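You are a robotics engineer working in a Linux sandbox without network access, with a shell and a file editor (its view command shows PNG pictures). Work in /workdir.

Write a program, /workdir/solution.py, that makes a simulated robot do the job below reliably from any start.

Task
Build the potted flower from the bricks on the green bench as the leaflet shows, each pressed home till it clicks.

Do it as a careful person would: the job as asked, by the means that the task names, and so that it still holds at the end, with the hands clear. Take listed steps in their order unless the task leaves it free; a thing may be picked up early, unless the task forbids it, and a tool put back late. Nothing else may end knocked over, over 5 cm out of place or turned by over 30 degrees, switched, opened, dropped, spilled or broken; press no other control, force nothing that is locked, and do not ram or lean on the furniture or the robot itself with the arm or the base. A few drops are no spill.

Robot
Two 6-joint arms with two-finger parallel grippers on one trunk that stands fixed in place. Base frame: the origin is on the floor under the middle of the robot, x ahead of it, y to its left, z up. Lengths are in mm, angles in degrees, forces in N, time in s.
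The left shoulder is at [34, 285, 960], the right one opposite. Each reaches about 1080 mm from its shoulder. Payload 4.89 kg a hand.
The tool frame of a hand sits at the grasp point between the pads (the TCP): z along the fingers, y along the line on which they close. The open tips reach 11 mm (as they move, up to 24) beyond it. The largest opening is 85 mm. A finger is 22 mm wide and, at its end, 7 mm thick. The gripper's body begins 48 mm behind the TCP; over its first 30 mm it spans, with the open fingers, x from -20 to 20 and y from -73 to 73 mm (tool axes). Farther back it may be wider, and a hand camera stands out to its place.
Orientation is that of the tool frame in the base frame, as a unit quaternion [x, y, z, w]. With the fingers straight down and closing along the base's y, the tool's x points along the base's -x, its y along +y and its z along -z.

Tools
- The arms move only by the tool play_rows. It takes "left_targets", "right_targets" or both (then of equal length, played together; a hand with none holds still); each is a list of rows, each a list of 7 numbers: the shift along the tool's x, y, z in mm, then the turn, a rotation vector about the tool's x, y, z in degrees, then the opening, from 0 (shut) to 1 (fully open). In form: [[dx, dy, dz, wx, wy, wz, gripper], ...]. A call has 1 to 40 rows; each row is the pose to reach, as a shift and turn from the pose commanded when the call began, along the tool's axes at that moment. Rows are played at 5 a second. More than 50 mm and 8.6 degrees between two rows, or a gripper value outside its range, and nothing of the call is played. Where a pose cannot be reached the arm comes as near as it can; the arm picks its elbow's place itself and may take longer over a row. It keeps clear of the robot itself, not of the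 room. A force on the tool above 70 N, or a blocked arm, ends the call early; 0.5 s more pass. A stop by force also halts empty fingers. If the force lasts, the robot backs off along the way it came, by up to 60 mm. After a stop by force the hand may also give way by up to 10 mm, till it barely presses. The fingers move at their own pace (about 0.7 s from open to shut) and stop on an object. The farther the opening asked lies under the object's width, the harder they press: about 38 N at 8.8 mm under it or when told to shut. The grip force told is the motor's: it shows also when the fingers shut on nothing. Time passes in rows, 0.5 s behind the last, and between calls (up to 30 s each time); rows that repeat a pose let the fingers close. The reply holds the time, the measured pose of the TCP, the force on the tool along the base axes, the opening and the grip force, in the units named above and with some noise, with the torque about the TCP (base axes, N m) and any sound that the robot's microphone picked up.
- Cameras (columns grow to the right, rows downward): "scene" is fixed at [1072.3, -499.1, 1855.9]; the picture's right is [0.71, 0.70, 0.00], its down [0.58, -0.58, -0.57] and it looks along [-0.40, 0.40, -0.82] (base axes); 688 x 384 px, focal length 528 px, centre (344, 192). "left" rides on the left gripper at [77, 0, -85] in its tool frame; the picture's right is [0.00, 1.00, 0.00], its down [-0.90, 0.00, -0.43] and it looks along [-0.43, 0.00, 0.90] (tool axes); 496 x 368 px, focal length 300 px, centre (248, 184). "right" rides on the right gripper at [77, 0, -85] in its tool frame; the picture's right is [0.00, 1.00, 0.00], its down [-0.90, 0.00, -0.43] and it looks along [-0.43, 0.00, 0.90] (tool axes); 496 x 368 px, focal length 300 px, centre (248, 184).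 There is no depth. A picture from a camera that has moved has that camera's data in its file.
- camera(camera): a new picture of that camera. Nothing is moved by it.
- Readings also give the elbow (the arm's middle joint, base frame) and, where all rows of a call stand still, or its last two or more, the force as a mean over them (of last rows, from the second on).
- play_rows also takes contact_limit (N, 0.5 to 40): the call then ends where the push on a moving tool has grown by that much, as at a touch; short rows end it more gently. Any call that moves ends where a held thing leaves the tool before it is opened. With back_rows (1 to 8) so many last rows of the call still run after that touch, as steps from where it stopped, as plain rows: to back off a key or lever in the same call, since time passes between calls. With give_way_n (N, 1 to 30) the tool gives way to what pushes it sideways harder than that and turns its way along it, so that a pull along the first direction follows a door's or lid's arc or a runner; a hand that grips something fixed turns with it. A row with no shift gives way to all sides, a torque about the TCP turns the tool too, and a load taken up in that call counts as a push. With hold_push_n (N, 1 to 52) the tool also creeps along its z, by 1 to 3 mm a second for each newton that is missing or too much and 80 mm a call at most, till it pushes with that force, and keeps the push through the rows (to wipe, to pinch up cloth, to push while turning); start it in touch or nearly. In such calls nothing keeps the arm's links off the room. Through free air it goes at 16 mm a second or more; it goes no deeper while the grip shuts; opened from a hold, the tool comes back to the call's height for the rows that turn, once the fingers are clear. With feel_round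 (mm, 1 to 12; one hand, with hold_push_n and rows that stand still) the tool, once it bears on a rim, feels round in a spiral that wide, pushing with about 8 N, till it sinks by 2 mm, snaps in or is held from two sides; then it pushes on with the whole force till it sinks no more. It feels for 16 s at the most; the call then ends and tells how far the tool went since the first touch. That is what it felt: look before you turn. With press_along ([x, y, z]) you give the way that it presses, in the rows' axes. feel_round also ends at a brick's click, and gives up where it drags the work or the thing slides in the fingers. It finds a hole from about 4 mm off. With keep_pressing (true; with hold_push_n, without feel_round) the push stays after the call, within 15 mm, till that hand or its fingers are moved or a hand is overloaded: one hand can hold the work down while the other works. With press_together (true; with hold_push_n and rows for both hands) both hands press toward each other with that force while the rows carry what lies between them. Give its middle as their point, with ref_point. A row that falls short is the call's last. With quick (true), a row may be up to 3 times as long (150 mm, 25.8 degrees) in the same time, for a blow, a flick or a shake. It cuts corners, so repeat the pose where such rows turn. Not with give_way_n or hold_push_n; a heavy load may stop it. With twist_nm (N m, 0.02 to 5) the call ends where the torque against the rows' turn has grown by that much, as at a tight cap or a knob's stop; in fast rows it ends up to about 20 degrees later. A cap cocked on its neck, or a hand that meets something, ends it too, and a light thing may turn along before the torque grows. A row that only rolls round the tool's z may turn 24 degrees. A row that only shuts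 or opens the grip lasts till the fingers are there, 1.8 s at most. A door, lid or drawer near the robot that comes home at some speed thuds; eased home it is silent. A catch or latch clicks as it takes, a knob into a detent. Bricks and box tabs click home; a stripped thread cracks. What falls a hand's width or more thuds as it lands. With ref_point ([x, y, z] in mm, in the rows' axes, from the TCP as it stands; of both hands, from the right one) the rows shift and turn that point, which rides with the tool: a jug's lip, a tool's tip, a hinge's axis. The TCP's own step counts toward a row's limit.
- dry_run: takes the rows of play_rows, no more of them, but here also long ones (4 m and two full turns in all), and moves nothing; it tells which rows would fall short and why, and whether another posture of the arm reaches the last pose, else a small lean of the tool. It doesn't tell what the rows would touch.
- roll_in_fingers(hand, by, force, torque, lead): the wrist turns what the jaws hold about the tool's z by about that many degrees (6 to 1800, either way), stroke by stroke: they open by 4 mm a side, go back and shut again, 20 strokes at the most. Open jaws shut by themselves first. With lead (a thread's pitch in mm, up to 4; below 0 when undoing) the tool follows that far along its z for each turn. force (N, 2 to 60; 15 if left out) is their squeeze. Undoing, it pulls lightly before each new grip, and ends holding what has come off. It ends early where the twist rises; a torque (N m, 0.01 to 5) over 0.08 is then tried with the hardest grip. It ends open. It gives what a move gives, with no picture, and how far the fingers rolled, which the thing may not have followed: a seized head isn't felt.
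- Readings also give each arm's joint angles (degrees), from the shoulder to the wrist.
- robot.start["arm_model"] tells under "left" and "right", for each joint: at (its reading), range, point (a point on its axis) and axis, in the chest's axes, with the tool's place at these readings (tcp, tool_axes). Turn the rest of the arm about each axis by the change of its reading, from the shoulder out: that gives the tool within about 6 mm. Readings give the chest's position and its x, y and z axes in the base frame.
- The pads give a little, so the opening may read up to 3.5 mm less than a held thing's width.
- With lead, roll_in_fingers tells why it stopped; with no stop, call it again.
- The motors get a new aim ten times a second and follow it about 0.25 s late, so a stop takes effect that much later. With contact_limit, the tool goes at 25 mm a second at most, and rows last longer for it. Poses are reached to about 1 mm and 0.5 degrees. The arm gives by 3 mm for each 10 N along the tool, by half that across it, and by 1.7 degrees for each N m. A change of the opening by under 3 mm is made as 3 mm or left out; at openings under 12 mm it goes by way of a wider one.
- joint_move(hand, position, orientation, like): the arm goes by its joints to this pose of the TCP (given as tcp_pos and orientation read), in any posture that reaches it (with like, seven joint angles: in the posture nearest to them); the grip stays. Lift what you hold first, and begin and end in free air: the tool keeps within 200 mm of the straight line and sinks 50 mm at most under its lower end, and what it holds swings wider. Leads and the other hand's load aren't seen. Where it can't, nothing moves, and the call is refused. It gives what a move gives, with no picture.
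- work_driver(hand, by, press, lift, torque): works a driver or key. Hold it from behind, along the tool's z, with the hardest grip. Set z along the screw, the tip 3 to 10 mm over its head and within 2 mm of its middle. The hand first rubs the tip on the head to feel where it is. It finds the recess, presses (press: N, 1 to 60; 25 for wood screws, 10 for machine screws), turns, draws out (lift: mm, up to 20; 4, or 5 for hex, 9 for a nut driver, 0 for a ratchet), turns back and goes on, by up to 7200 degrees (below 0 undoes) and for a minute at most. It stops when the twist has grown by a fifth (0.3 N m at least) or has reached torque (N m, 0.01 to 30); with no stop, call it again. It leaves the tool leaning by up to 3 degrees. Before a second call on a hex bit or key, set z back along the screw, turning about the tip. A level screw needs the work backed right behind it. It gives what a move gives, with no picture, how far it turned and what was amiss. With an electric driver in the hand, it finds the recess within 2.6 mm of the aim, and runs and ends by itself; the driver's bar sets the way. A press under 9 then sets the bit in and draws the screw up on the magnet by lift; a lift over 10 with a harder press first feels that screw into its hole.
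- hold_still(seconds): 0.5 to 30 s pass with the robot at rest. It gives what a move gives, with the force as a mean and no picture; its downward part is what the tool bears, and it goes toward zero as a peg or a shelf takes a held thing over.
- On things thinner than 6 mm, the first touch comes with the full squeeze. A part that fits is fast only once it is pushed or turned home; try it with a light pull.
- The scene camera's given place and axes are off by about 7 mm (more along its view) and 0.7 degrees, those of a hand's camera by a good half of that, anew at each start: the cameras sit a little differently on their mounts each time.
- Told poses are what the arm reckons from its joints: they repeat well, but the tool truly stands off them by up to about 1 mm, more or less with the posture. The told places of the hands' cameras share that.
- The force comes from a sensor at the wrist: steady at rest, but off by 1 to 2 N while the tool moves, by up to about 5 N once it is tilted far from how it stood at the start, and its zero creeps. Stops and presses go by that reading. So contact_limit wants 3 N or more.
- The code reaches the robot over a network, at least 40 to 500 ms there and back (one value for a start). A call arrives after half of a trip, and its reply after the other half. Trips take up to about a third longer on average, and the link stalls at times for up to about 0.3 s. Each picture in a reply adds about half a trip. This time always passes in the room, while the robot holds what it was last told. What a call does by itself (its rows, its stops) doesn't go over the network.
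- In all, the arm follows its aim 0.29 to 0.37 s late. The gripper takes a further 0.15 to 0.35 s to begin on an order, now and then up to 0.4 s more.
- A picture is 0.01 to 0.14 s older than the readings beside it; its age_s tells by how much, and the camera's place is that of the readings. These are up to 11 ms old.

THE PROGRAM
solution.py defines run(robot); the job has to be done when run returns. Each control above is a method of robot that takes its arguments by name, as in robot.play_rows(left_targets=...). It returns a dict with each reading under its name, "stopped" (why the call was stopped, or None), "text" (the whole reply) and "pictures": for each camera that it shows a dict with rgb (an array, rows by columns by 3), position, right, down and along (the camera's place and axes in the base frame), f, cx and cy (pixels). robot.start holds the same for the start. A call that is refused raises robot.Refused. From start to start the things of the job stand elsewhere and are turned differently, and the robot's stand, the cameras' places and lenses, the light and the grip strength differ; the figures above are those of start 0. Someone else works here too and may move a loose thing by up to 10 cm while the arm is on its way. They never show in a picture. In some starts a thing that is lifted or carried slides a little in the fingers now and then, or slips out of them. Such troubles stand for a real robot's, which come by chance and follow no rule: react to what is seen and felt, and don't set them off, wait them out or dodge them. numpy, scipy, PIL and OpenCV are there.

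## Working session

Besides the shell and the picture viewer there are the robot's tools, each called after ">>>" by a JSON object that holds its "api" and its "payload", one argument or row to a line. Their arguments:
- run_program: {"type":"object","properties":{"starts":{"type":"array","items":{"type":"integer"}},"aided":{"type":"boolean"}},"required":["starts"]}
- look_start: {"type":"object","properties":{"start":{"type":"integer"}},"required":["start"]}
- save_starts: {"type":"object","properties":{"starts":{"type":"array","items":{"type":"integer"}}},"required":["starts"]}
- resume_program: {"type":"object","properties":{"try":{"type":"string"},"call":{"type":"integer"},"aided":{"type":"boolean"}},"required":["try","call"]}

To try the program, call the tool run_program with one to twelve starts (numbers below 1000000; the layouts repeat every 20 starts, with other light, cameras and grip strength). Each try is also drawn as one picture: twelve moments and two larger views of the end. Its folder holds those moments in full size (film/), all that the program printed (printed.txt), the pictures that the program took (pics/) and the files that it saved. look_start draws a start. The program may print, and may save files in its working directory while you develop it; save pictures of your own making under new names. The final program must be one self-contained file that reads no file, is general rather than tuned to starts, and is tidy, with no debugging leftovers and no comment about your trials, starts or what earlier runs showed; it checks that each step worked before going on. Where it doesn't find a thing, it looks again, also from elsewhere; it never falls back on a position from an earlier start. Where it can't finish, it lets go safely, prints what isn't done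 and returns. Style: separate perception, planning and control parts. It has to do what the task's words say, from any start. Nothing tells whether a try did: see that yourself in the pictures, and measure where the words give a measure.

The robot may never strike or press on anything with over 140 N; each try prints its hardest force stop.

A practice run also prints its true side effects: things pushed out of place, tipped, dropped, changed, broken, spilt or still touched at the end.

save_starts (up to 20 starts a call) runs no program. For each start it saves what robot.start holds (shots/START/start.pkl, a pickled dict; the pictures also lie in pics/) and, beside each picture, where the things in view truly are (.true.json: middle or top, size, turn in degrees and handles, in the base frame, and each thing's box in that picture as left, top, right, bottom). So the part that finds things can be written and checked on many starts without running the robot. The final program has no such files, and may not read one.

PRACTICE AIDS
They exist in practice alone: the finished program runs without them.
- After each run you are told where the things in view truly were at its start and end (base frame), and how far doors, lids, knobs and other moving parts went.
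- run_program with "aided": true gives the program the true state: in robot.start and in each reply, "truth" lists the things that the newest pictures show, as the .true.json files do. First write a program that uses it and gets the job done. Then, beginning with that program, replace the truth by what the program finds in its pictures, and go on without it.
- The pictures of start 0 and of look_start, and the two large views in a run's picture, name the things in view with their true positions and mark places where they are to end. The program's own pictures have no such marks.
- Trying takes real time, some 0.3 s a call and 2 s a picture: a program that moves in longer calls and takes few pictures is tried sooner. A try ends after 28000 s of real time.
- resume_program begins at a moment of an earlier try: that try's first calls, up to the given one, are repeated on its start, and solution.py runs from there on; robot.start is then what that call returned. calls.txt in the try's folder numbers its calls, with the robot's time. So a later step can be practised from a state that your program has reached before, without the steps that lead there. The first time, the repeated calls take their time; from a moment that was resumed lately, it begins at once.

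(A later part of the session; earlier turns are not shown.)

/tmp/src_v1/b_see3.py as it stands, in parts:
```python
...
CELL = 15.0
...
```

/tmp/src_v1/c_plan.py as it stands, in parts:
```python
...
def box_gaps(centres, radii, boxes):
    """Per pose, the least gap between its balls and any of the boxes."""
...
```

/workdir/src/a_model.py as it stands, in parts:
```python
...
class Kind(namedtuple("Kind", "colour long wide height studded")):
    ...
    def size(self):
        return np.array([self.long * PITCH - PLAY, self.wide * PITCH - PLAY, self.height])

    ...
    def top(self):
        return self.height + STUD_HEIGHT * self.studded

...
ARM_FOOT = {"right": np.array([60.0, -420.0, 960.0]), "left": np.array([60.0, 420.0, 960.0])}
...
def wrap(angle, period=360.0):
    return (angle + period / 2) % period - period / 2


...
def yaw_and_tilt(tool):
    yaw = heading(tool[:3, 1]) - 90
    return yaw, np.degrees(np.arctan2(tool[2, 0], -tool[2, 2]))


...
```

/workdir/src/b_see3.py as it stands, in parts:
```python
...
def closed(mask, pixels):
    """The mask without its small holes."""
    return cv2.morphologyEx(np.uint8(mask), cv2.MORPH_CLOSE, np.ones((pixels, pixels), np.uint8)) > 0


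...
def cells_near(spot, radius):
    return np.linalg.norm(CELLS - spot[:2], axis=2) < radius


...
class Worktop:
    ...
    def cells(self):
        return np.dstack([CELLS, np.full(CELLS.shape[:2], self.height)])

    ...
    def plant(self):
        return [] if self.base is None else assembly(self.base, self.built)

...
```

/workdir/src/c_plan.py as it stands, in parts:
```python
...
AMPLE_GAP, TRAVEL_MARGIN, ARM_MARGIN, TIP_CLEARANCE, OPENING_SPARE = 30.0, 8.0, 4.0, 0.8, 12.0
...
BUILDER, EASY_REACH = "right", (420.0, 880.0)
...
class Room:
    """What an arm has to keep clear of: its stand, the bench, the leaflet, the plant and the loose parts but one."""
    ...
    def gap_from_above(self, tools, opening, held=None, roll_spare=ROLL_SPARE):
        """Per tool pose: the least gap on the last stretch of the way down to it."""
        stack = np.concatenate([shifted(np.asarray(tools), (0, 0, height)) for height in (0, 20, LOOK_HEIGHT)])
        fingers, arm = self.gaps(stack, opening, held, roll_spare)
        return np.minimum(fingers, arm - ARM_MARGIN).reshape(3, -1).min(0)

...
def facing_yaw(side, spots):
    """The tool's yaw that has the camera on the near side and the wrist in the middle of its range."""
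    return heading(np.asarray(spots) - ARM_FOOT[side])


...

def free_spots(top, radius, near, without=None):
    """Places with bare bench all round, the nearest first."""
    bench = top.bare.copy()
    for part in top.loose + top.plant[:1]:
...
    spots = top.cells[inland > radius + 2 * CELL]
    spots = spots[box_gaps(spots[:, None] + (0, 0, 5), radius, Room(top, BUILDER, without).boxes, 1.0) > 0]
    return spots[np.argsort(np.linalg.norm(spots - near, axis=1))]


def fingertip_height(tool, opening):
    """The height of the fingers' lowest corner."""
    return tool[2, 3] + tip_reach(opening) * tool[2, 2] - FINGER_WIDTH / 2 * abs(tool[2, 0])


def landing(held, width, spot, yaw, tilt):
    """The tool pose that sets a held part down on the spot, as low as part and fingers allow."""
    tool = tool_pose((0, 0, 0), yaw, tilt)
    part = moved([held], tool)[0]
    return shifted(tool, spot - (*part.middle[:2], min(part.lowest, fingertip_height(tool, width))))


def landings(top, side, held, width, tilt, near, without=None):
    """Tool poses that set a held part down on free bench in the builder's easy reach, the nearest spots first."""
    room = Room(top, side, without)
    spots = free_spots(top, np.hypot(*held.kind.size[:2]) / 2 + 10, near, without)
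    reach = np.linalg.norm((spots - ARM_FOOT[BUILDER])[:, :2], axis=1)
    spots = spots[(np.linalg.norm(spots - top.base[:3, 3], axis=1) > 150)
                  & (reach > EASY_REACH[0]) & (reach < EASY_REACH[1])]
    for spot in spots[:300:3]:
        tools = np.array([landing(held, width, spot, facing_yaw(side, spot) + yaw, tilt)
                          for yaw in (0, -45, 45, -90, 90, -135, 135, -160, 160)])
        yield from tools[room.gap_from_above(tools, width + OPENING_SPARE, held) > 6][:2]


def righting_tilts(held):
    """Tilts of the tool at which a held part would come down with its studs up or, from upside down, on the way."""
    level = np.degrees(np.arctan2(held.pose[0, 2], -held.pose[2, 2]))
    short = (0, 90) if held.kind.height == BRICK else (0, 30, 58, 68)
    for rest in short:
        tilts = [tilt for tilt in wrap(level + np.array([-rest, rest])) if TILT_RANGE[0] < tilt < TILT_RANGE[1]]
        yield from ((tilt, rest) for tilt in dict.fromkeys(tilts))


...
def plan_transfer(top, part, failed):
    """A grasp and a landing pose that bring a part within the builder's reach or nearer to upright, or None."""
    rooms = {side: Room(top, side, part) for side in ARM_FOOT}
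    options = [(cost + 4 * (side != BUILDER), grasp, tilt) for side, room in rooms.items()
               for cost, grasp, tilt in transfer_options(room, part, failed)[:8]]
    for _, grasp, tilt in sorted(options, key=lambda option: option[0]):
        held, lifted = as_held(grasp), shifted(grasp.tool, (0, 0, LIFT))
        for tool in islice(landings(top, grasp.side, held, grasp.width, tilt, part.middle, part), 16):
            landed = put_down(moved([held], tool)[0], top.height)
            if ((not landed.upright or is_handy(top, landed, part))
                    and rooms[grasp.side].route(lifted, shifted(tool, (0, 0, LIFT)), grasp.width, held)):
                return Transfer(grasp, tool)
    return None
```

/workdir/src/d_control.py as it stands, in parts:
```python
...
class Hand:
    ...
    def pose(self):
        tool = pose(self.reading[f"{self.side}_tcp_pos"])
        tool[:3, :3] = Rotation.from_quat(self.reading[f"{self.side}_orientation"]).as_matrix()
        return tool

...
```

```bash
        """Notes a place where a part of that colour seems to be, though it could not be made out."""
        self.clues = [clue for clue in self.clues if clue.colour != colour or np.linalg.norm(clue.spot - spot) > 40]
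        self.clues.append(Clue(colour, spot))

    def doubt(self, part):
        """Forgets a part that was not as expected, so that it is looked for afresh."""
        self.loose = [other for other in self.loose if other is not part]
        self.hint(part.middle, 130)

    def set_height(self, height):
        lift = pose((0, 0, height - self.height))
        self.height, self.base, self.loose = height, lift @ self.base, moved(self.loose, lift)

    def unexplained(self, view, parts):
        """A mask of the picture without the leaflet and these parts."""
        known = view.cover(corners_of(box) for box in self.fixtures[:1]) | grown(view.silhouette(parts), 2)
        return view.open_field & ~known

    def spot_behind(self, view, pixel):
        """Where the middle of a part that shows at this pixel may be: on the plant, or else on the bench."""
        ray = view.on_level(pixel, self.height + np.arange(170, 9, -5)[:, None])
        gaps = box_gaps(ray[:, None], 0.0, [part.box for part in self.plant], 20.0)
        return next((spot for spot, gap in zip(ray, gaps) if gap < 6), ray[-1])

    def note_bench(self, view):
        count, numbers, stats, _ = cv2.connectedComponentsWithStats(np.uint8(closed(view.shows("bench"), 5)))
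        if count > 1:
            largest = (numbers == 1 + stats[1:, cv2.CC_STAT_AREA].argmax()) & view.open_field
            self.bare |= view.look_up(largest, view.project(self.cells))

    def take_overview(self, view):
        """From the fixed camera: where the bench lies, and where something of a wanted colour shows."""
        self.note_bench(view)
        free, level = self.unexplained(view, self.plant + self.loose), self.height + 10
        for colour in {kind.colour for kind in self.missing() + [BASE]}:
            for blob in blobs(view, colour_mask(view, colour) & free, view.shows("bench"), level, least=400):
                self.hint(view.on_level(blob.middle, level), 20)

    def take_in(self, view, held=()):
        """From a hand's camera: brings the plant and the loose parts up to date."""
        self.note_bench(view)
        self.follow_plant(view, list(held))
        free = self.unexplained(view, self.plant + list(held))
        self.follow_loose(view, free, list(held))
        in_sight = view.look_up(free, view.project(self.cells))
        self.looked += in_sight & well_seen(view.camera[None], self.cells.reshape(-1, 3)).reshape(in_sight.shape)

    def follow_plant(self, view, held):
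        model, found = assembly(np.eye(4), self.built), None
        in_front = held + [part for part in self.loose if not part.stands_on(self.height)]

        def fit(guess, radius, angles):
            frame = find_near(view, model, guess, radius, angles, in_front, view.spread)
            match = judge(view, moved(model, frame), in_front)
            return frame if match.edges > 0.65 and match.colour > 0.5 and match.seen > 0.5 else None

        is_due = self.base is not None and judge(view, self.plant, in_front).seen > 0.5
        if is_due:
            found = fit(self.base, 6, (0,))
        if found is None:
            yaw, level = 0 if self.base is None else heading(self.base[:3, 0]), self.height + PLATE
            blue = colour_mask(view, BASE.colour) & self.unexplained(view, held if is_due else held + self.plant)
            for blob in blobs(view, blue, view.shows("bench"), level, least=900):
                guess = level_pose(*blob_frame(view, blob.mask, level)[0], self.height, yaw)
                if found is None:
                    guess = find_near(view, model, guess, 40, range(-42, 43, 6), in_front, view.spread)
                    found = fit(guess, 8, (-3, 0, 3))
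        self.plant_is_fresh = found is not None
        if found is not None:
            self.base = level_pose(*found[:2, 3], self.height, heading(found[:3, 0]))
        elif is_due:
            self.hint(self.base[:3, 3], 150, afresh=False)

    def follow_part(self, view, part, mask, free, others):
        """Whether a known part is due to show in the view, and the part as it shows there or None."""
        on_bench = part.stands_on(self.height)
        if (weigh(view, part, mask, free, others) if on_bench else judge(view, [part], others)).seen < 0.5:
            return False, None
        frame = find_near(view, [Part(part.kind, np.eye(4))], part.pose, 4, (0,), others, view.spread)
        if on_bench:
            fit = weigh(view, Part(part.kind, frame), mask, free, others)
            shows = fit.edges > 0.68 and fit.covered > 0.88 and merit(fit) > 2.6
        else:
            match = judge(view, [Part(part.kind, frame)], others)
            shows = match.edges > 0.55 and match.colour > 0.55
        return True, put_down(Part(part.kind, frame), part.lowest) if shows else None

    def follow_loose(self, view, free, held):
        others = self.plant + held
        masks = {kind.colour: colour_mask(view, kind.colour) & free for kind in KINDS}
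        fresh, unseen = [], []
        for part in self.loose:
            is_due, seen = self.follow_part(view, part, masks[part.kind.colour], free, others)
            if seen:
                fresh.append(seen)
            elif is_due and view.shows("bench")[view.silhouette([part]) & view.open_field].mean() > 0.6:
                self.hint(part.middle, 130)
            else:
                unseen.append(part)
        free, puzzles = free & ~grown(view.silhouette(fresh), 2), []
        ground = view.shows("bench") | grown(view.silhouette(fresh + others), 2)
        for colour, mask in masks.items():
            for blob in blobs(view, mask & free, ground, self.height + 10):
                found = parts_in_blob(view, blob.mask, free, colour, self.height, others)
                fresh += [part for part in found if not any(clash(part, other) for other in fresh + others)]
                if not found and blob.inland > 0.6 and not view.look_up(view.silhouette(unseen), blob.middle):
                    puzzles.append(Clue(colour, self.spot_behind(view, blob.middle)))
        self.fresh = fresh
        self.loose = fresh + [part for part in unseen if not any(clash(part, other) for other in fresh)]
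        for clue in puzzles:
            self.add_clue(*clue)
        self.clues = [clue for clue in self.clues
                      if not any(part.kind.colour == clue.colour and np.linalg.norm(part.middle - clue.spot) < 25
                                 for part in fresh)]

    def outline_near(self, view, colour, spot):
        """The outline of the unexplained patch of that colour that shows nearest to a spot, or None."""
        known, mask = self.plant + self.loose, colour_mask(view, colour)
        free, scale, pixel = self.unexplained(view, known), view.scale_at(spot), view.project(spot)
        ground = view.shows("bench") | ~free
        near = [blob for blob in blobs(view, opened(mask & free, 3), ground, spot[2], least=60)
                if np.linalg.norm(blob.middle - pixel) < 90 * scale and blob.inland > 0.45]
        if not near:
            return None
        main = min(near, key=lambda blob: np.linalg.norm(blob.middle - pixel) / np.sqrt(blob.mask.sum()))
        hiding = view.silhouette([part for part in known if part.kind.colour != colour and part.kind != BASE])
        return Outline(view, main.mask, mask | hiding | ~view.open_field, spot)

    def add_stray(self, outlines, colour, spot):
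        """Makes out a missing part from its outlines in several views."""
        kinds = [kind for kind in self.missing() if kind.colour == colour]
        part = locate(outlines, kinds, spot, self.height, self.plant + self.loose)
        if part:
            self.loose.append(part)


def clash(first, second):
    """Whether two parts would have to stand in each other."""
    def inside(part, other):
        frame, half = other.box
        core = carry(part.box[0], np.vstack([CORNERS, np.zeros(3)]) * np.maximum(part.box[1] - 6, 0))
        return (np.abs(carry(inverse(frame), core)) < half).all(1).any()

    return inside(first, second) or inside(second, first)
'''
open(p,'w').write(head+mid+tail)

p='/workdir/src/b_see2.py'; s=open(p).read()
s=s.replace('''        paper = cv2.morphologyEx(np.uint8(view.shows("white", "grey")), cv2.MORPH_OPEN, np.ones((3, 3), np.uint8))
        border = (cv2.dilate(paper, np.ones((9, 9), np.uint8)) > 0) & view.shows("bench")
''','''        border = grown(opened(view.shows("white", "grey"), 3), 5) & view.shows("bench")
''')
open(p,'w').write(s)

p='/workdir/src/c_plan.py'; s=open(p).read()
s=s.replace("TILT_RANGE = (-48.0, 72.0)","TILT_RANGE = (-52.0, 80.0)")
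s=s.replace("(0, 30, 55, 68)","(0, 30, 58, 68)")
s=s.replace("(np.linalg.norm(CELLS - (550, -50), axis=2) < 250)","cells_near(np.array([550, -50]), 250)")
s=s.replace('''        bench |= np.linalg.norm(CELLS - part.middle[:2], axis=2) < part.kind.size[0] / 2 + 2 * CELL
    inland = cv2.distanceTransform(np.uint8(np.pad(bench, 1)), cv2.DIST_L2, 5)[1:-1, 1:-1] * CELL
''','''        bench |= cells_near(part.middle, part.kind.size[0] / 2 + 2 * CELL)
    inland = cv2.distanceTransform(np.uint8(np.pad(bench & ~top.cluttered, 1)), cv2.DIST_L2, 5)[1:-1, 1:-1] * CELL
''')
open(p,'w').write(s)
EOF
cat > src/d_control.py <<'EOF'


# ======================================================================================================
# Control
# ======================================================================================================

TOUCH = 5.0
PUSHES = (8, 14, 21, 30, 40)


class Hand:
    """One arm. Every move is reckoned from the measured pose, so errors do not add up."""

    def __init__(self, robot, side):
        self.robot, self.side = robot, side
        self.reading = robot.start
        self.asked_opening = FULL_OPENING
        self.camera_fix = None
        self.clicks = 0

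    @property
    def pose(self):
        tool = pose(self.reading[f"{self.side}_tcp_pos"])
        tool[:3, :3] = Rotation.from_quat(self.reading[f"{self.side}_orientation"]).as_matrix()
        return tool

    @property
    def height(self):
        return self.pose[2, 3]

    @property
    def opening(self):
        return self.reading[f"{self.side}_width"]

    def note(self, reply):
        self.reading = reply
        self.clicks += "click" in str(reply.get("heard", ""))
        return reply

    def view(self):
        return View(self.robot.camera(camera=self.side)["pictures"][self.side], self.camera_fix, self.opening)

    def as_seen_in(self, view, tool):
        """The pose to ask for so that the tool stands as planned against the things in a view just taken."""
        return self.pose @ inverse(view.tool) @ tool

    def play(self, tools, opening=None, **options):
        """Plays one row for each pose; tells why the call was stopped, or None."""
        if opening is not None:
            self.asked_opening = float(np.clip(opening, 0, FULL_OPENING))
        steps = inverse(self.pose) @ np.array(tools)
        turns = Rotation.from_matrix(steps[:, :3, :3]).as_rotvec(degrees=True)
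        rows = np.c_[steps[:, :3, 3], turns, np.full(len(steps), self.asked_opening / FULL_OPENING)].round(4)
        try:
            return self.note(self.robot.play_rows(**{f"{self.side}_targets": rows.tolist()}, **options))["stopped"]
        except self.robot.Refused as refusal:
            raise Trouble(f"a move was refused ({refusal})") from refusal

    def follow(self, tools, opening=None, within=3.0):
        """Goes through free air and comes to rest at the last pose."""
        goal, tools = tools[-1], list(tools)
        for _ in range(2):
            while tools:
                start = self.pose
                count = next((i for i, tool in enumerate(tools) if i == 38 or turn_between(start, tool) > 160),
                             len(tools))
                leg, tools = tools[:count], tools[count:]
                stopped = self.play(leg + [leg[-1]] * 2, opening)
                if stopped:
                    raise Trouble(f"the {self.side} arm was {stopped.split(';')[0]}")
                if distance(self.pose, leg[-1]) > 8 or turn_between(self.pose, leg[-1]) > 4:
                    raise Trouble(f"the {self.side} arm fell short of its goal")
            if distance(self.pose, goal) <= within and turn_between(self.pose, goal) < 1:
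                return
            tools = glide(self.side, self.pose, goal)

    def move(self, goal, opening=None, within=3.0):
        self.follow(glide(self.side, self.pose, goal, 25.0), opening, within)

    def rise(self, height):
        self.move(shifted(self.pose, (0, 0, height)))

    def feel(self, goal, limit=TOUCH):
        """Goes slowly toward the goal; tells whether a touch ended the move."""
        return bool(self.play(glide(self.side, self.pose, goal, 3.0), contact_limit=limit))

    def set_fingers(self, opening):
        self.play([self.pose] * 3, opening)

    def push(self, force):
        self.play([self.pose] * 6, hold_push_n=force)

    def press_home(self, seat_height, entry):
        """Pushes harder and harder till it clicks, then eases off; gives up on a part that rests above `entry`."""
        clicks = self.clicks
        for force in PUSHES:
            self.push(force)
            left = self.height - seat_height
            if self.clicks > clicks or left < -2.5 or (left > entry and force > PUSHES[0]):
                break
        self.push(1)

    def rest(self, seconds):
        self.note(self.robot.hold_still(seconds=seconds))
EOF
cat > src/e_job.py <<'EOF'


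# ======================================================================================================
# The job
# ======================================================================================================

HOVER = STUD_HEIGHT + 1.6
NUDGES = [(0, 0), (0, 0), (0.9, 0), (-0.9, 0), (0, 0.9), (0, -0.9)]
MOST_LOOKS, MOST_TROUBLES, MOST_ROUNDS = 12, 10, 30


class Job:
    def __init__(self, robot):
        self.robot = robot
        self.top = Worktop()
        self.hands = {side: Hand(robot, side) for side in ARM_FOOT}
        self.hand = self.hands[BUILDER]
        self.held, self.held_width, self.held_is_seen = None, 0.0, False
        self.early_pictures = []
        self.failed_grasps, self.left_alone = [], []
        self.search_is_due = False

    # Moving and looking

    @property
    def room(self):
        return Room(self.top, self.hand.side)

    def route(self, goal, opening=None):
        return self.room.route(self.hand.pose, goal, max(self.hand.opening, opening or 0), self.held)

    def travel(self, goal, opening=None):
        way = self.route(goal, opening)
        if way is None:
            raise Trouble("there is no clear way to the next place")
        self.hand.follow(way, opening)

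    def switch_to(self, side):
        if side != self.hand.side:
            self.travel(PARKING[self.hand.side])
            self.hand = self.hands[side]

    def look(self):
        view, in_hand = self.hand.view(), []
        if self.held:
            found = held_pose(view, self.held)
            self.held_is_seen = found is not None
            self.held = Part(self.held.kind, found) if self.held_is_seen else self.held
            in_hand = moved([self.held], view.tool)
        self.top.take_in(view, in_hand)
        if self.early_pictures is not None:
            self.early_pictures.append((view.picture, view.opening))
        return view

    def look_from(self, tools):
        """Looks from the first of these poses that the builder can go to with room to spare; None if there is none."""
        self.switch_to(BUILDER)
        opening = None if self.held else FULL_OPENING
        for tool in tools[self.room.gap(tools, FULL_OPENING, self.held) > 15][:15]:
            way = self.route(tool, opening)
            if way:
                self.hand.follow(way, opening)
                return self.look()
        return None

    def overview(self):
        return View(self.robot.camera(camera="scene")["pictures"]["scene"])

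    def examine(self, clue):
        """Looks closely, and from several sides if need be, at something that may be a missing part."""
        top, spot, eyes, outlines = self.top, clue.spot, [], []
        while len(eyes) < 4 and len(outlines) < 3:
            view = self.look_from(close_ups(spot, self.hand.pose, eyes))
            if view is None or clue.colour not in [kind.colour for kind in top.missing()]:
                return
            eyes.append(view.camera[:3, 3])
            outline = top.outline_near(view, clue.colour, spot)
            if outline:
                outlines.append(outline)
                spot = meeting_point(outlines, top.spot_behind(view, outline.middle))
            elif not outlines:
                return
        if len(outlines) > 1:
            top.add_stray(outlines, clue.colour, spot)

    def search(self, is_found, lowest=0.0, clues_after=MOST_LOOKS):
        """Looks from one place after another till the test holds; tells whether it came to hold."""
        top, visited, examined = self.top, [], []
        for count in range(MOST_LOOKS):
            if is_found():
                return True
            wanted = [kind.colour for kind in top.missing()]
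            clues = [clue for clue in top.clues if clue.colour in wanted and not any(
                clue.colour == old.colour and np.linalg.norm(clue.spot - old.spot) < 40 for old in examined)]
            if clues and count >= clues_after:
                examined.append(clues[-1])
                top.clues = [clue for clue in top.clues if clue is not clues[-1]]
                self.examine(clues[-1])
                continue
            if len(visited) in (4, 8) and not self.held:
                self.switch_to(BUILDER)
                self.travel(PARKING[BUILDER])
                top.take_overview(self.overview())
            view = self.look_from(vantages(top, self.hand.pose, visited, lowest))
            if view is None:
                break
            visited.append(view.tool)
        return is_found()

    # Getting ready

    def prepare(self):
        top = self.top
        for hand in self.hands.values():
            hand.rise(max(0.0, top.height + ABOVE_LEAFLET + 90 - hand.height))
            hand.follow(glide(hand.side, hand.pose, PARKING[hand.side]), FULL_OPENING)
        overview = self.overview()
        top.note_bench(overview)
        if not self.search(lambda: self.place_leaflet(overview, 0.5 if len(self.early_pictures) < 4 else 0.25),
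                           ABOVE_LEAFLET):
            print("The leaflet is nowhere in sight.")
        top.take_overview(overview)
        if not any(self.attempt(self.calibrate_camera) for _ in range(4)):
            raise Trouble("the base plate could not be seen well enough")
        top.loose, top.clues, top.looked[:] = [], [], 0
        for view in self.early_views():
            top.take_in(view)
        self.attempt(lambda: self.search(lambda: not top.missing(), clues_after=3))
        if self.place_leaflet(overview, 0.25):
            if max(leaflet_share(view, top.leaflet) for view in self.early_views()) > 0.15:
                top.leaflet_margin = np.array([20.0, 7.0, 10.0])
        self.early_pictures = None
        orient_base(top)

    def early_views(self):
        return (View(picture, self.hand.camera_fix, opening) for picture, opening in self.early_pictures)

    def place_leaflet(self, overview, least_share):
        leaflet, share = find_leaflet([overview, *self.early_views()], self.top.height)
        if share > least_share:
            self.top.leaflet = leaflet
        return share > least_share

    def calibrate_camera(self):
        """Feels the bench's height, and learns from close views of the base plate how the camera sits."""
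        top, hand, views = self.top, self.hand, []
        if self.search(lambda: top.base is not None):
            for tool in calibration_poses(top):
                if self.route(tool, FULL_OPENING):
                    self.travel(tool, FULL_OPENING)
                    views.append(self.look())
            self.feel_bench()
            hand.camera_fix = calibrate(views, top.base)
        if hand.camera_fix is None:
            top.base, top.looked[:] = None, 0
            raise Trouble("the base plate does not show clearly")

    def feel_bench(self):
        top, hand = self.top, self.hand
        for spot in free_spots(top, 30, top.base[:3, 3])[:200]:
            tool = tool_pose(spot + (0, 0, tip_reach(0)), facing_yaw(BUILDER, spot))
            above = shifted(tool, (0, 0, LOOK_HEIGHT))
            if self.room.gap_from_above([tool], 0)[0] > 15 and self.route(above):
                self.travel(above, 0)
                if not hand.feel(shifted(tool, (0, 0, -LIFT))):
                    raise Trouble("the fingers did not meet the bench")
                top.set_height(hand.height - tip_reach(hand.opening))
                hand.rise(LOOK_HEIGHT)
                return
        raise Trouble("there is no bare spot to feel the bench on")

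    # Taking parts and setting them down

    def pick(self, planned):
        """Takes a part, after a last look at it from close by."""
        self.switch_to(planned.side)
        top, hand, kind = self.top, self.hand, planned.part.kind
        self.failed_grasps.append(planned.tool)
        self.travel(shifted(planned.tool, (0, 0, LOOK_HEIGHT)), planned.opening)
        view = self.look()
        grasp = regrasp(top, planned)
        if grasp is None:
            top.doubt(planned.part)
            raise Trouble(f"the {kind} is not as it was")
        top.loose.remove(grasp.part)
        top.add_clue(kind.colour, grasp.part.middle)
        self.lower_fingers(grasp, hand.as_seen_in(view, grasp.tool))
        hand.set_fingers(0)
        if not grasp.width - 4 < hand.opening < grasp.breadth + 3:
            hand.set_fingers(grasp.opening)
            raise Trouble(f"the fingers did not close on the {kind}")
        self.held, self.held_width = as_held(grasp), max(grasp.width, hand.opening)
        self.failed_grasps.pop()
        top.clues.pop()
        hand.rise(LIFT)

    def lower_fingers(self, grasp, tool):
        """Brings the open fingers down beside a part; for a low grip they feel for the bench."""
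        hand = self.hand
        hand.move(shifted(tool, (0, 0, 24)), within=0.8)
        if fingertip_height(grasp.tool, grasp.width) < self.top.height + 2:
            lengthening = (tip_reach(grasp.width) - tip_reach(hand.opening)) * -tool[2, 2]
            expected = tool[2, 3] - lengthening - (fingertip_height(grasp.tool, grasp.width) - self.top.height)
            if not hand.feel(shifted(tool, (0, 0, -7 - lengthening))) or abs(hand.height - expected) > 3.5:
                raise Trouble(f"the fingers did not reach the bench beside the {grasp.part.kind}")
            hand.move(shifted(tool, (0, 0, hand.height - expected)), within=0.4)
        elif hand.feel(tool):
            raise Trouble(f"a finger met something on the way down to the {grasp.part.kind}")

    def check_hold(self):
        if self.hand.opening < self.held_width - 7:
            raise Trouble(f"the {self.held.kind} is no longer in the fingers")

    def let_go(self):
        self.hand.set_fingers(self.held_width + OPENING_SPARE)
        self.held = None

    def find_landing(self):
        """The nearest place to set the held part down, with its studs as near to upright as the arm allows."""
        hand, held = self.hand, self.held
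        near = np.append(hand.pose[:2, 3], self.top.height)
        for tilt, _ in [*righting_tilts(held), (0, 0)]:
            for tool in islice(landings(self.top, hand.side, held, self.held_width, tilt, near), 30):
                if self.route(shifted(tool, (0, 0, LIFT))):
                    return tool
        raise Trouble(f"there is no place to put the {held.kind} down")

    def set_down(self, tool):
        """Sets the held part down on the bench with the tool about at this pose, or elsewhere if it is not free."""
        top, hand = self.top, self.hand
        for is_last in (False, False, True):
            spot = np.append(carry(tool, self.held.middle)[:2], top.height)
            self.travel(shifted(tool, (0, 0, LIFT)))
            self.look()
            tool = landing(self.held, self.held_width, spot, *yaw_and_tilt(tool))
            if is_last or self.room.gap_from_above([tool], self.held_width + OPENING_SPARE, self.held, 0)[0] > 1:
                hand.feel(shifted(tool, (0, 0, -8)))
                self.check_hold()
                if is_last or hand.height < tool[2, 3] + 4.5:
                    break
                hand.rise(LIFT)
            top.cluttered |= cells_near(spot, 25)
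            tool = self.find_landing()
        part = moved([self.held], hand.pose)[0]
        self.let_go()
        top.hint(part.middle, 80)
        top.add_clue(part.kind.colour, part.middle)
        self.search_is_due = True
        hand.rise(LOOK_HEIGHT)
        self.look()

    # Setting parts in

    def aim(self):
        """Brings the held part over its slot and looks; gives the tool's pose with the part pressed home."""
        top, hand = self.top, self.hand
        for _ in range(5):
            options = seatings(top, top.built, self.held, self.held_width)
            if not options:
                raise Trouble(f"the {self.held.kind} cannot be set in as it is held")
            turn, tool, _ = min(options, key=lambda option: awkwardness(*option[1:])
                                + turn_between(hand.pose, option[1]) / 150)
            self.travel(shifted(tool, (0, 0, LIFT)))
            view = self.look()
            if not self.held_is_seen or not is_held_square(self.held):
                raise Trouble(f"the {self.held.kind} has slid in the fingers")
            if top.plant_is_fresh:
                seated = seat_pose(view, top, moved([self.held], view.tool)) @ turn @ inverse(self.held.pose)
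                if distance(seated, tool) < 8 and turn_between(seated, tool) < 5:
                    return hand.as_seen_in(view, seated)
            elif not self.search(lambda: top.plant_is_fresh):
                break
        raise Trouble("the plant cannot be made out")

    def lower_onto_studs(self, seated):
        """Comes down beside any neighbour and closes up to it; tells whether the part then came to the studs."""
        hand, aside = self.hand, neighbour_clearance(self.top)
        hand.move(shifted(seated, aside + (0, 0, self.held.kind.top + 2 if aside.any() else HOVER + 8)))
        if hand.feel(shifted(seated, aside + (0, 0, HOVER))):
            return False
        hand.move(shifted(seated, (0, 0, HOVER)), within=0.25)
        return hand.feel(shifted(seated, (0, 0, -2)), 4)

    def press_with_fingertips(self, seated):
        """For a part that slides between the pads before it clicks: lets go of it and presses on its top."""
        hand, kind = self.hand, self.held.kind
        on_top = shifted(seated, carry(seated @ self.held.pose, (0, 0, kind.top + tip_reach(0))) - seated[:3, 3])
        self.let_go()
        hand.move(shifted(on_top, (0, 0, 14)))
        hand.set_fingers(0)
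        if hand.feel(shifted(on_top, (0, 0, -2))):
            hand.press_home(on_top[2, 3], HOVER)
        return hand.height - on_top[2, 3] < 1.2

    def set_in(self):
        """Presses the held part home in the next slot."""
        top, hand, kind = self.top, self.hand, self.held.kind
        for attempt, nudge in enumerate(NUDGES):
            seated = self.aim() @ pose((*nudge, 0))
            entry, clicks = STUD_HEIGHT - 0.35 + 0.15 * attempt, hand.clicks
            is_on_studs = self.lower_onto_studs(seated)
            first = hand.height - seated[2, 3]  # DEBUG
            self.check_hold()
            if is_on_studs and hand.clicks == clicks:
                hand.press_home(seated[2, 3], entry)
            print(f"   try {attempt} {is_on_studs} first {first:.1f} end {hand.height - seated[2, 3]:.1f} {hand.clicks - clicks}")  # DEBUG
            if hand.clicks > clicks:
                self.let_go()
                break
            if is_on_studs and hand.height - seated[2, 3] < entry:
                if not self.press_with_fingertips(seated):
                    raise Trouble(f"the {kind} does not go home")
                break
            hand.move(shifted(seated, (0, 0, LIFT)))
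        else:
            raise Trouble(f"the {kind} does not find the studs")
        top.built += 1
        hand.move(shifted(seated, (0, 0, LOOK_HEIGHT)))
        self.confirm_last_part()
        print(f"Step {SLOTS[top.built - 1].step}: the {kind} is pressed home.")

    def confirm_last_part(self):
        """Looks whether the newest part sits in its slot; counts it out again if views of the plant all deny that."""
        top, view, eyes, denials = self.top, self.look(), [], 0
        while view and len(eyes) < 3:
            match = judge(view, top.plant[-1:], top.plant[:-1])
            if top.plant_is_fresh and match.edges > 0.62 and match.colour > 0.45:
                return
            print("   unconfirmed", top.plant_is_fresh, np.round(match, 2))  # DEBUG
            denials += top.plant_is_fresh and match.edges < 0.5
            eyes.append(view.camera[:3, 3])
            view = len(eyes) < 3 and self.look_from(close_ups(top.plant[-1].middle, self.hand.pose, eyes))
        if denials > 1:
            top.hint(top.base[:3, 3], 130)
            top.built -= 1
            raise Trouble(f"the {SLOTS[top.built].kind} is not in its slot")

    # The order of work

    def transfer(self, parts):
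        """Brings the first of these parts for which there is a way to where the builder can take it."""
        for part in parts:
            plan = plan_transfer(self.top, part, self.failed_grasps)
            if plan:
                print(f"Moving the {part.kind} to where it is easier to take.")
                print("  ", plan.grasp.side, tuple(plan.grasp.style), part.middle.round(), part.pose[:3, 2].round(2), plan.landing[:3, 3].round(), np.round(yaw_and_tilt(plan.landing)))  # DEBUG
                self.pick(plan.grasp)
                self.set_down(plan.landing)
                self.left_alone = []
                return True
            self.left_alone.append(part.middle)
        return False

    def advance(self, may_tidy):
        """Does the next useful thing: looks for parts, brings an awkward one to hand, or sets one in."""
        top, kind = self.top, SLOTS[self.top.built].kind
        if self.search_is_due or not any(part.kind == kind for part in top.loose):
            self.search(lambda: not top.missing(), clues_after=0)
            self.search_is_due = False
        if may_tidy and self.transfer(part for part in top.loose if not is_handy(top, part, part) and not any(
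                np.linalg.norm(part.middle - spot) < 10 for spot in self.left_alone)):
            return
        candidates = [part for part in top.loose if part.kind == kind]
        options = [(cost + discredit(grasp, self.failed_grasps), grasp) for part in candidates
                   for cost, grasp in direct_grasps(top, part, top.built, Room(top, BUILDER, part))]
        if options:
            self.pick(min(options, key=lambda option: option[0])[1])
            self.set_in()
        elif not self.transfer(candidates + neighbours(top, candidates)):
            for part in candidates:
                top.doubt(part)
            top.looked *= 0.5
            raise Trouble(f"no {kind} can be taken")

    def recover(self):
        """Leaves the hand empty and in free air."""
        hand = self.hand
        hand.rest(1.0)
        if self.held and hand.opening < self.held_width - 7:
            print(f"The {self.held.kind} has slipped out of the fingers.")
            print("  ", hand.pose[:3, 3].round())  # DEBUG
            self.top.hint(hand.pose[:3, 3], 150)
            self.held = None
        if self.room.gap([hand.pose], hand.opening, self.held, 0)[0] < 20 or hand.height < self.top.height + 60:
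            hand.rise(LIFT)
        if self.held:
            self.set_down(self.find_landing())

    def attempt(self, step):
        """Runs a step and tells whether it went without trouble; after trouble it clears up as far as it can."""
        for is_first, action in ((True, step), (False, self.recover), (False, self.recover), (False, self.recover)):
            try:
                action()
                return is_first
            except Trouble as trouble:
                print(f"Trouble: {trouble}.")
                self.search_is_due = True
        if self.held:
            raise Trouble(f"the {self.held.kind} cannot be put down")
        return False

    def build(self):
        top = self.top
        self.prepare()
        while top.built < len(SLOTS):
            built, troubles = top.built, 0
            for count in range(MOST_ROUNDS):
                may_tidy = troubles < MOST_TROUBLES / 2 and count < MOST_ROUNDS / 2
                troubles += not self.attempt(lambda: self.advance(may_tidy))
                if top.built != built or troubles == MOST_TROUBLES:
                    break
            if top.built == built:
                raise Trouble(f"the {SLOTS[built].kind} of step {SLOTS[built].step} could not be set in")

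    def withdraw(self):
        """Lets go of anything still held, as low as it will go, and takes the arm out of the way."""
        hand = self.hand
        if self.held:
            hand.feel(shifted(hand.pose, (0, 0, max(-115.0, self.top.height - hand.height))))
            self.let_go()
            hand.rise(LOOK_HEIGHT)
        self.travel(PARKING[hand.side])


def run(robot):
    job = Job(robot)
    try:
        job.build()
        print("The potted flower is built.")
    except Trouble as trouble:
        left = ", ".join(f"{slot.kind} (step {slot.step})" for slot in SLOTS[job.top.built:])
        print(f"Not finished: {trouble}. Still to be set in: {left}.")
    try:
        job.withdraw()
    except Trouble as trouble:
        print(f"The arm could not be parked: {trouble}.")
EOF
python3 - <<'EOF'
p='/workdir/src/c_plan.py'; s=open(p).read()
s=s.replace('''def plan_transfer(''','''def neighbours(top, parts):
    """The other loose parts that lie near enough to these to be in the fingers' way, the nearest first."""
    def apart(other):
        return min((np.linalg.norm(other.middle - part.middle) for part in parts), default=np.inf)

    return sorted((other for other in top.loose if other not in parts and apart(other) < 80), key=apart)


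def plan_transfer(''')
open(p,'w').write(s)
p='/workdir/dev/t_plan.py'; s=open(p).read()
s=s.replace("plan_transfer(top,p)","plan_transfer(top,p,[])").replace("room=Room(top,p)","room=Room(top,g.side,p)").replace("room.route(g.side,parking_pose(g.side),","room.route(PARKING[g.side],").replace("room.route(g.side,","room.route(")
s=s.replace("op=[x for x in (direct_grasp(top,p,n,Room(top,p)) for p in top.loose if p.kind==sl.kind) if x]","op=[x for p in top.loose if p.kind==sl.kind for x in direct_grasps(top,p,n,Room(top,'right',p))]").replace("{g.style}","{tuple(g.style)[:3]}").replace("{g.side}","{g.side[0]}").replace("[{p.kind}","[{str(p.kind)[:-6]}")
open(p,'w').write(s)
EOF
cd dev; time python3 t_plan.py
```

```text
0 1  [orange 2x4 [248. 155.] r (0, 0, -16) -> [270.  15.] 48 6] [1, 2, 1, 3, 2, '-', 1, 1, 1, 1, 1, 2, 2, 2, 1]
1 1  [black 2x4 [855.  61.] r (15, 0, 0) -> [810.  30.] 29 6] [green 2x6 [341. 132.] r (15, 0, 0) -> [375. 135.] 36 12] [red 2x4 [782. 256.] r (-30, 0, 0) -> [585. 240.] 50 8] [red 2x2 [874. 206.] r (-30, 0, 0) -> [780.  75.] 33 15] [red 2x4 [949. 231.] l (15, 0, 0) -> [615. 135.] 40 17] [white 2x [696. -54.] r (0, 0, 0) -> [765. -30.] 26 3] [1, 3, 2, 3, 2, 3, 1, 5, 1, 2, 2, 1, 2, 2, 1]
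2 1  [orange 2x4 [953. 219.] l (0, 0, 0) -> [480. 180.] 29 17] [black 2x4 [779. 217.] r (15, 0, 0) -> [465.  45.] 31 24] [green 2x2 [974. 134.] l (15, 0, 0) -> [840. -15.] 45 10] [NONE red 2x4 brick [888.  68. 750.]] [NONE red 2x4 brick [1050.  -38.  750.]] [white 2x [908. 128.] l (0, 0, 0) -> [465. 330.] 34 20] [1, 3, 2, 2, 3, 3, 1, 1, 1, None, 2, 2, 2, None, 1]
3 1  [orange 2x4 [370. 157.] r (15, 0, 0) -> [375. 135.] 36 6] [black 2x4 [883.  68.] r (-15, 0, 0) -> [795.  60.] 30 4] [green 2x2 [235.  -2.] r (15, 0, 0) -> [255.  -0.] 32 10] [red 2x2 [241. -92.] r (15, 0, 0) -> [285. -45.] 33 10] [1, 3, 2, 6, 3, 3, 1, 1, 1, 1, 1, 2, 2, 2, 1]
4 1  [red 2x2 [771. 186.] r (55, 12, 0) -> [720.  45.] 32 50] [white 2x [880. 127.] r (25, 0, 0) -> [810.  30.] 51 11] [1, 3, 1, 3, 2, 3, 1, 1, 1, 1, 1, 2, 3, 1, 1]
5 1  [green 2x2 [951. -99.] r (-15, 0, 0) -> [780. -30.] 28 8] [red 2x4 [918. 125.] r (-30, 0, 0) -> [795.  45.] 32 16] [white 2x [1003.   63.] r (45, 0, 0) -> [720. 150.] 32 11] [1, 3, 1, 3, 3, None, 1, 2, 1, 1, 1, 2, 2, 1, 1]
6 1  [orange 2x4 [909.   5.] r (15, 0, 0) -> [ 870. -105.] 29 6] [green 2x2 [923.  83.] r (-30, 0, 0) -> [ 900. -165.] 32 10] [red 2x4 [1019. -177.] r (-30, 0, 0) -> [555.  45.] 29 28] [1, 3, 2, None, 3, 4, 1, 1, 1, 1, 0, 1, 2, 1, 4]
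7 1  [NONE green 2x6 plate [533. 147. 743.]] [red 2x4 [ 959. -115.] r (-15, 0, 0) -> [ 885. -120.] 28 3] [red 2x2 [917.  90.] r (25, 0, 0) -> [810.  30.] 30 8] [1, 3, 2, 3, 2, 3, 1, None, 1, 1, 1, 1, 1, 2, 1]
8 0  [red 2x4 [933. -30.] r (15, 0, 0) -> [870. -90.] 32 12] [1, 3, 1, '-', 2, 4, 1, 1, 1, 1, 1, 2, 2, 2, 1]
9 1  [orange 2x4 [341. 200.] r (25, 0, 0) -> [420. 180.] 37 14] [red 2x4 [887. 160.] r (-30, 0, 0) -> [690. 180.] 34 8] [1, 3, 2, 6, 2, 3, 1, 5, 1, 1, 1, 2, 2, 2, 1]
10 1  [orange 2x4 [913. 170.] r (-30, 24, 0) -> [795.  60.] 32 6] [green 2x2 [1006.    4.] r (45, 0, 0) -> [675. -75.] 30 12] [red 2x4 [1001. -129.] r (25, 0, 0) -> [ 540. -105.] 48 20] [white 2x [842. 148.] r (15, 0, 0) -> [765. 105.] 50 41] [1, 3, 2, 3, 3, 3, 1, 2, 1, 1, 1, 2, 2, 2, 1]
11 0  [1, 3, 1, 3, 2, 3, 1, 1, 3, 1, 1, 2, 2, 2, 3]
12 1  [orange 2x4 [889. 171.] r (35, 0, 0) -> [795.  45.] 31 7] [black 2x4 [866.  62.] r (-15, 0, 0) -> [840. -30.] 31 8] [black 2x4 [574. 167.] r (0, 0, 0) -> [630. 135.] 48 6] [0, 3, 1, 2, 3, 4, 1, 1, 1, 0, 0, 1, 2, 0, 1]
13 1  [orange 2x4 [836.  85.] r (15, 0, 0) -> [540. -15.] 29 24] [black 2x4 [1030. -165.] r (-30, 0, 0) -> [480.  45.] 29 18] [red 2x4 [975. 120.] r (55, 0, 16) -> [420. -15.] 53 44] [NONE red 2x4 brick [940.  32. 750.]] [0, 3, 2, 3, 3, 4, 1, 2, 1, 2, 1, 1, 1, None, 0]
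14 0  [orange 2x4 [882.  76.] r (15, 0, 0) -> [810.  30.] 50 42] [1, 3, 2, 3, 2, 3, 1, 1, 1, 2, 1, 2, 2, 2, 1]
15 1  [red 2x4 [ 968. -130.] r (15, 0, 0) -> [ 855. -105.] 29 16] [red 2x4 [890. -15.] r (-15, 0, 0) -> [840. -15.] 28 4] [1, 3, 2, 3, 3, 3, 1, 1, 1, 1, 1, 2, 2, 2, 1]
16 1  [orange 2x4 [938. -84.] r (15, 0, 0) -> [ 885. -120.] 28 44] [green 2x6 [323. 218.] r (25, 0, 0) -> [405.  30.] 38 16] [white 2x [849. 110.] r (15, 0, 0) -> [795.  60.] 30 6] [0, 3, 2, 2, 3, 4, 0, 0, 1, 1, 0, 2, 5, 1, 0]
17 1  [red 2x2 [ 936. -127.] r (15, 0, 0) -> [ 900. -165.] 30 11] [red 2x4 [743. -52.] r (0, 0, 0) -> [765. -30.] 37 11] [1, 3, 1, 3, 2, 3, 1, 2, 1, 1, 1, 1, 2, 1, 1]
18 1  [orange 2x4 [995. -62.] r (-30, 0, 0) -> [ 870. -105.] 31 7] [black 2x4 [903. -25.] r (15, 0, 0) -> [555.  75.] 28 23] [1, 3, 1, 3, 3, 3, 1, 1, 1, 1, 1, 2, 2, 1, 1]
19 1  [orange 2x4 [927. 319.] l (25, -12, 0) -> [510. 240.] 34 14] [green 2x6 [396. 188.] r (15, 0, 0) -> [435. 165.] 37 22] [red 2x4 [880.  48.] r (-15, 0, 0) -> [525. 135.] 29 13] [white 2x [833. 153.] r (15, 0, 0) -> [780. -30.] 51 25] [1, 2, 1, 3, 2, 6, 1, 1, 1, 1, 1, 2, 3, 2, 1]
real	0m15.298s
user	0m15.215s
sys	0m0.232s
```

```bash
cd /workdir; python3 - <<'EOF'
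p='/workdir/src/c_plan.py'; s=open(p).read()
a=s.index('def free_spots'); b=s.index('def fingertip_height')
s=s[:a]+'''def free_spots(top, radius, near, without=None):
    """Places on the bench, well in from its edge; the best first: near by and with free bench for that radius."""
    bench = top.bare.copy()
    for part in top.loose + top.plant[:1]:
        bench |= cells_near(part.middle, part.kind.size[0] / 2 + 2 * CELL)
    bench = closed(np.pad(bench, 5), 5)[5:-5, 5:-5] & ~top.cluttered
    inland = cv2.distanceTransform(np.uint8(np.pad(bench, 1)), cv2.DIST_L2, 5)[1:-1, 1:-1] * CELL
    spots = top.cells[inland > radius + CELL]
    clearance = box_gaps(spots[:, None] + (0, 0, 5), 0.0, Room(top, BUILDER, without).boxes, radius)
    cost = np.linalg.norm(spots - near, axis=1) + 12 * (radius - clearance)
    return spots[[index for index in np.argsort(cost) if clearance[index] > radius / 2]]


'''+s[b:]
a=s.index('def landings'); b=s.index('def righting_tilts')
s=s[:a]+'''def landings(top, side, held, width, start, tilt, without=None):
    """Tool poses that set a held part down on free bench in the builder's easy reach, those near the start first."""
    room, roll = Room(top, side, without), wrap(yaw_and_tilt(start)[0] - facing_yaw(side, start[:3, 3]))
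    spots = free_spots(top, np.hypot(*held.kind.size[:2]) / 2 + 18, start[:3, 3], without)
    reach = np.linalg.norm((spots - ARM_FOOT[BUILDER])[:, :2], axis=1)
    spots = spots[(np.linalg.norm(spots - top.base[:3, 3], axis=1) > 150)
                  & (reach > EASY_REACH[0]) & (reach < EASY_REACH[1])]
    rolls = sorted((roll, *range(-150, 151, 30)), key=lambda other: abs(other - roll))
    for spot in spots[:240:2]:
        tools = np.array([landing(held, width, spot, facing_yaw(side, spot) + yaw, tilt) for yaw in rolls])
        yield from tools[room.gap_from_above(tools, width + OPENING_SPARE, held) > 6][:5:2]


'''+s[b:]
s=s.replace("islice(landings(top, grasp.side, held, grasp.width, tilt, part.middle, part), 16)","islice(landings(top, grasp.side, held, grasp.width, grasp.tool, tilt, part), 36)")
open(p,'w').write(s)
p='/workdir/src/e_job.py'; s=open(p).read()
s=s.replace('''        near = np.append(hand.pose[:2, 3], self.top.height)
''','').replace("self.held_width, tilt, near), 30)","self.held_width, hand.pose, tilt), 30)")
s=s.replace("free_spots(top, 30, top.base[:3, 3])[:200]","free_spots(top, 50, top.base[:3, 3])[:200]")
open(p,'w').write(s)
EOF
cd dev; time python3 t_plan.py
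```

```text
0 1  [orange 2x4 [248. 155.] r (0, 0, -16) -> [240. 135.] 48 1] [1, 2, 1, 3, 2, '-', 1, 1, 1, 1, 1, 2, 2, 2, 1]
1 1  [black 2x4 [855.  61.] r (15, 0, 0) -> [810.  30.] 29 3] [green 2x6 [341. 132.] r (15, 0, 0) -> [360. 120.] 36 1] [red 2x4 [782. 256.] r (-30, 0, 0) -> [600. 150.] 50 9] [red 2x2 [874. 206.] r (-30, 0, 0) -> [840. -30.] 33 7] [red 2x4 [949. 231.] l (15, 0, 0) -> [600. 255.] 40 12] [white 2x [696. -54.] r (0, 0, 0) -> [765. -45.] 26 3] [1, 3, 2, 3, 2, 3, 1, 3, 1, 1, 2, 2, 2, 2, 1]
2 1  [orange 2x4 [953. 219.] l (0, 0, 0) -> [840. -15.] 29 10] [black 2x4 [779. 217.] r (15, 0, 0) -> [495. 165.] 31 11] [green 2x2 [974. 134.] l (15, 0, 0) -> [480.  45.] 45 16] [red 2x4 [888.  68.] r (15, 0, 0) -> [435. 225.] 29 15] [red 2x4 [1050.  -38.] r (45, 12, 0) -> [405.  45.] 33 19] [white 2x [908. 128.] r (25, 0, 0) -> [570. 270.] 51 46] [1, 3, 2, 2, 3, 3, 1, 1, 1, 1, 2, 2, 2, 6, 1]
3 1  [orange 2x4 [370. 157.] r (15, 0, 0) -> [375. 135.] 36 1] [black 2x4 [883.  68.] r (-15, 0, 0) -> [795.  60.] 30 4] [green 2x2 [235.  -2.] r (15, 0, 0) -> [255.   0.] 32 1] [red 2x2 [241. -92.] r (15, 0, 0) -> [300.  45.] 33 7] [1, 3, 2, 6, 3, 3, 1, 1, 1, 1, 1, 2, 2, 2, 1]
4 1  [red 2x2 [771. 186.] r (55, 12, 0) -> [675. 120.] 32 10] [white 2x [880. 127.] r (25, 0, 0) -> [810. -45.] 51 8] [1, 3, 1, 3, 2, 3, 1, 1, 1, 1, 1, 2, 3, 1, 1]
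5 1  [green 2x2 [951. -99.] r (-15, 0, 0) -> [780. -15.] 28 8] [red 2x4 [918. 125.] r (-30, 0, 0) -> [720. 150.] 32 8] [white 2x [1003.   63.] r (45, 0, 0) -> [795.  60.] 32 8] [1, 3, 1, 3, 2, 3, 1, 2, 1, 1, 1, 2, 2, 2, 1]
6 1  [orange 2x4 [909.   5.] r (15, 0, 0) -> [ 885. -120.] 29 5] [green 2x2 [923.  83.] r (-30, 0, 0) -> [810.  30.] 32 5] [red 2x4 [1019. -177.] r (-30, 0, 0) -> [ 840. -195.] 29 6] [1, 3, 2, 3, 3, 4, 1, 1, 3, 1, 0, 1, 2, 1, 4]
7 1  [NONE green 2x6 plate [533. 147. 743.]] [red 2x4 [ 959. -115.] r (-15, 0, 0) -> [ 885. -120.] 28 3] [red 2x2 [917.  90.] r (25, 0, 0) -> [810.  30.] 30 5] [1, 3, 2, 3, 2, 3, 1, None, 1, 1, 1, 1, 2, 2, 1]
8 0  [red 2x4 [933. -30.] r (15, 0, 0) -> [855. -60.] 32 4] [1, 3, 1, '-', 2, 4, 1, 1, 1, 1, 1, 2, 2, 1, 1]
9 1  [orange 2x4 [341. 200.] r (25, 0, 0) -> [435. 195.] 37 4] [red 2x4 [887. 160.] r (-30, 0, 0) -> [690. 180.] 34 8] [1, 3, 2, 3, 2, 3, 1, 5, 1, 1, 1, 2, 2, 2, 1]
10 1  [orange 2x4 [913. 170.] r (-30, 24, 0) -> [765. 105.] 32 6] [green 2x2 [1006.    4.] r (45, 0, 0) -> [840. -15.] 30 9] [red 2x4 [1001. -129.] r (25, 0, 0) -> [795.  45.] 48 10] [white 2x [842. 148.] r (15, 0, 0) -> [795. -60.] 50 9] [1, 3, 2, 3, 3, 3, 1, 2, 1, 1, 1, 2, 2, 2, 1]
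11 0  [1, 3, 1, 3, 2, 3, 1, 1, 3, 1, 1, 2, 2, 2, 3]
12 1  [orange 2x4 [889. 171.] r (35, 0, 0) -> [795.  30.] 31 6] [black 2x4 [866.  62.] r (-15, 0, 0) -> [855. -45.] 31 4] [black 2x4 [574. 167.] r (0, 0, 0) -> [615. 150.] 48 3] [0, 3, 2, 2, 2, 3, 1, 1, 1, 0, 0, 1, 2, 0, 1]
13 1  [orange 2x4 [836.  85.] r (15, 0, 0) -> [765. 105.] 29 13] [black 2x4 [1030. -165.] r (-30, 0, 0) -> [525. -15.] 29 17] [red 2x4 [975. 120.] r (55, 0, 16) -> [480.  45.] 53 16] [red 2x4 [940.  32.] r (25, 0, 0) -> [435. -45.] 51 16] [0, 4, 2, 3, 3, 4, 1, 2, 1, 1, 1, 1, 1, 1, 0]
14 0  [orange 2x4 [882.  76.] r (15, 0, 0) -> [810.  30.] 50 4] [1, 3, 1, 3, 2, 3, 1, 1, 1, 2, 1, 2, 2, 2, 1]
15 1  [red 2x4 [ 968. -130.] r (15, 0, 0) -> [ 840. -105.] 29 7] [red 2x4 [890. -15.] r (-15, 0, 0) -> [840. -15.] 28 3] [1, 3, 2, 3, 3, 3, 1, 1, 1, 2, 1, 2, 2, 2, 1]
16 1  [orange 2x4 [938. -84.] r (15, 0, 0) -> [855. -60.] 28 4] [green 2x6 [323. 218.] r (25, 0, 0) -> [285.  30.] 38 8] [white 2x [849. 110.] r (15, 0, 0) -> [795.  60.] 30 3] [0, 3, 2, 2, 3, 4, 0, 1, 1, 1, 0, 2, 5, 1, 1]
17 1  [red 2x2 [ 936. -127.] r (15, 0, 0) -> [ 885. -135.] 30 3] [red 2x4 [743. -52.] r (0, 0, 0) -> [750.   0.] 37 3] [1, 3, 1, 3, 2, 3, 1, 2, 1, 1, 1, 2, 2, 2, 1]
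18 1  [orange 2x4 [995. -62.] r (-30, 0, 0) -> [ 855. -105.] 31 5] [black 2x4 [903. -25.] r (15, 0, 0) -> [840. -15.] 47 3] [1, 3, 1, 3, 2, 3, 1, 1, 1, 1, 1, 2, 2, 1, 1]
19 1  [orange 2x4 [927. 319.] l (25, -12, 0) -> [525. 255.] 34 12] [green 2x6 [396. 188.] r (15, 0, 0) -> [420. 180.] 37 1] [red 2x4 [880.  48.] r (-15, 0, 0) -> [765. -30.] 29 5] [white 2x [833. 153.] r (15, 0, 0) -> [600. 270.] 51 10] [1, 2, 1, 3, 2, 3, 1, 3, 1, 1, 1, 2, 3, 2, 1]
real	0m15.017s
user	0m15.063s
sys	0m0.152s
```

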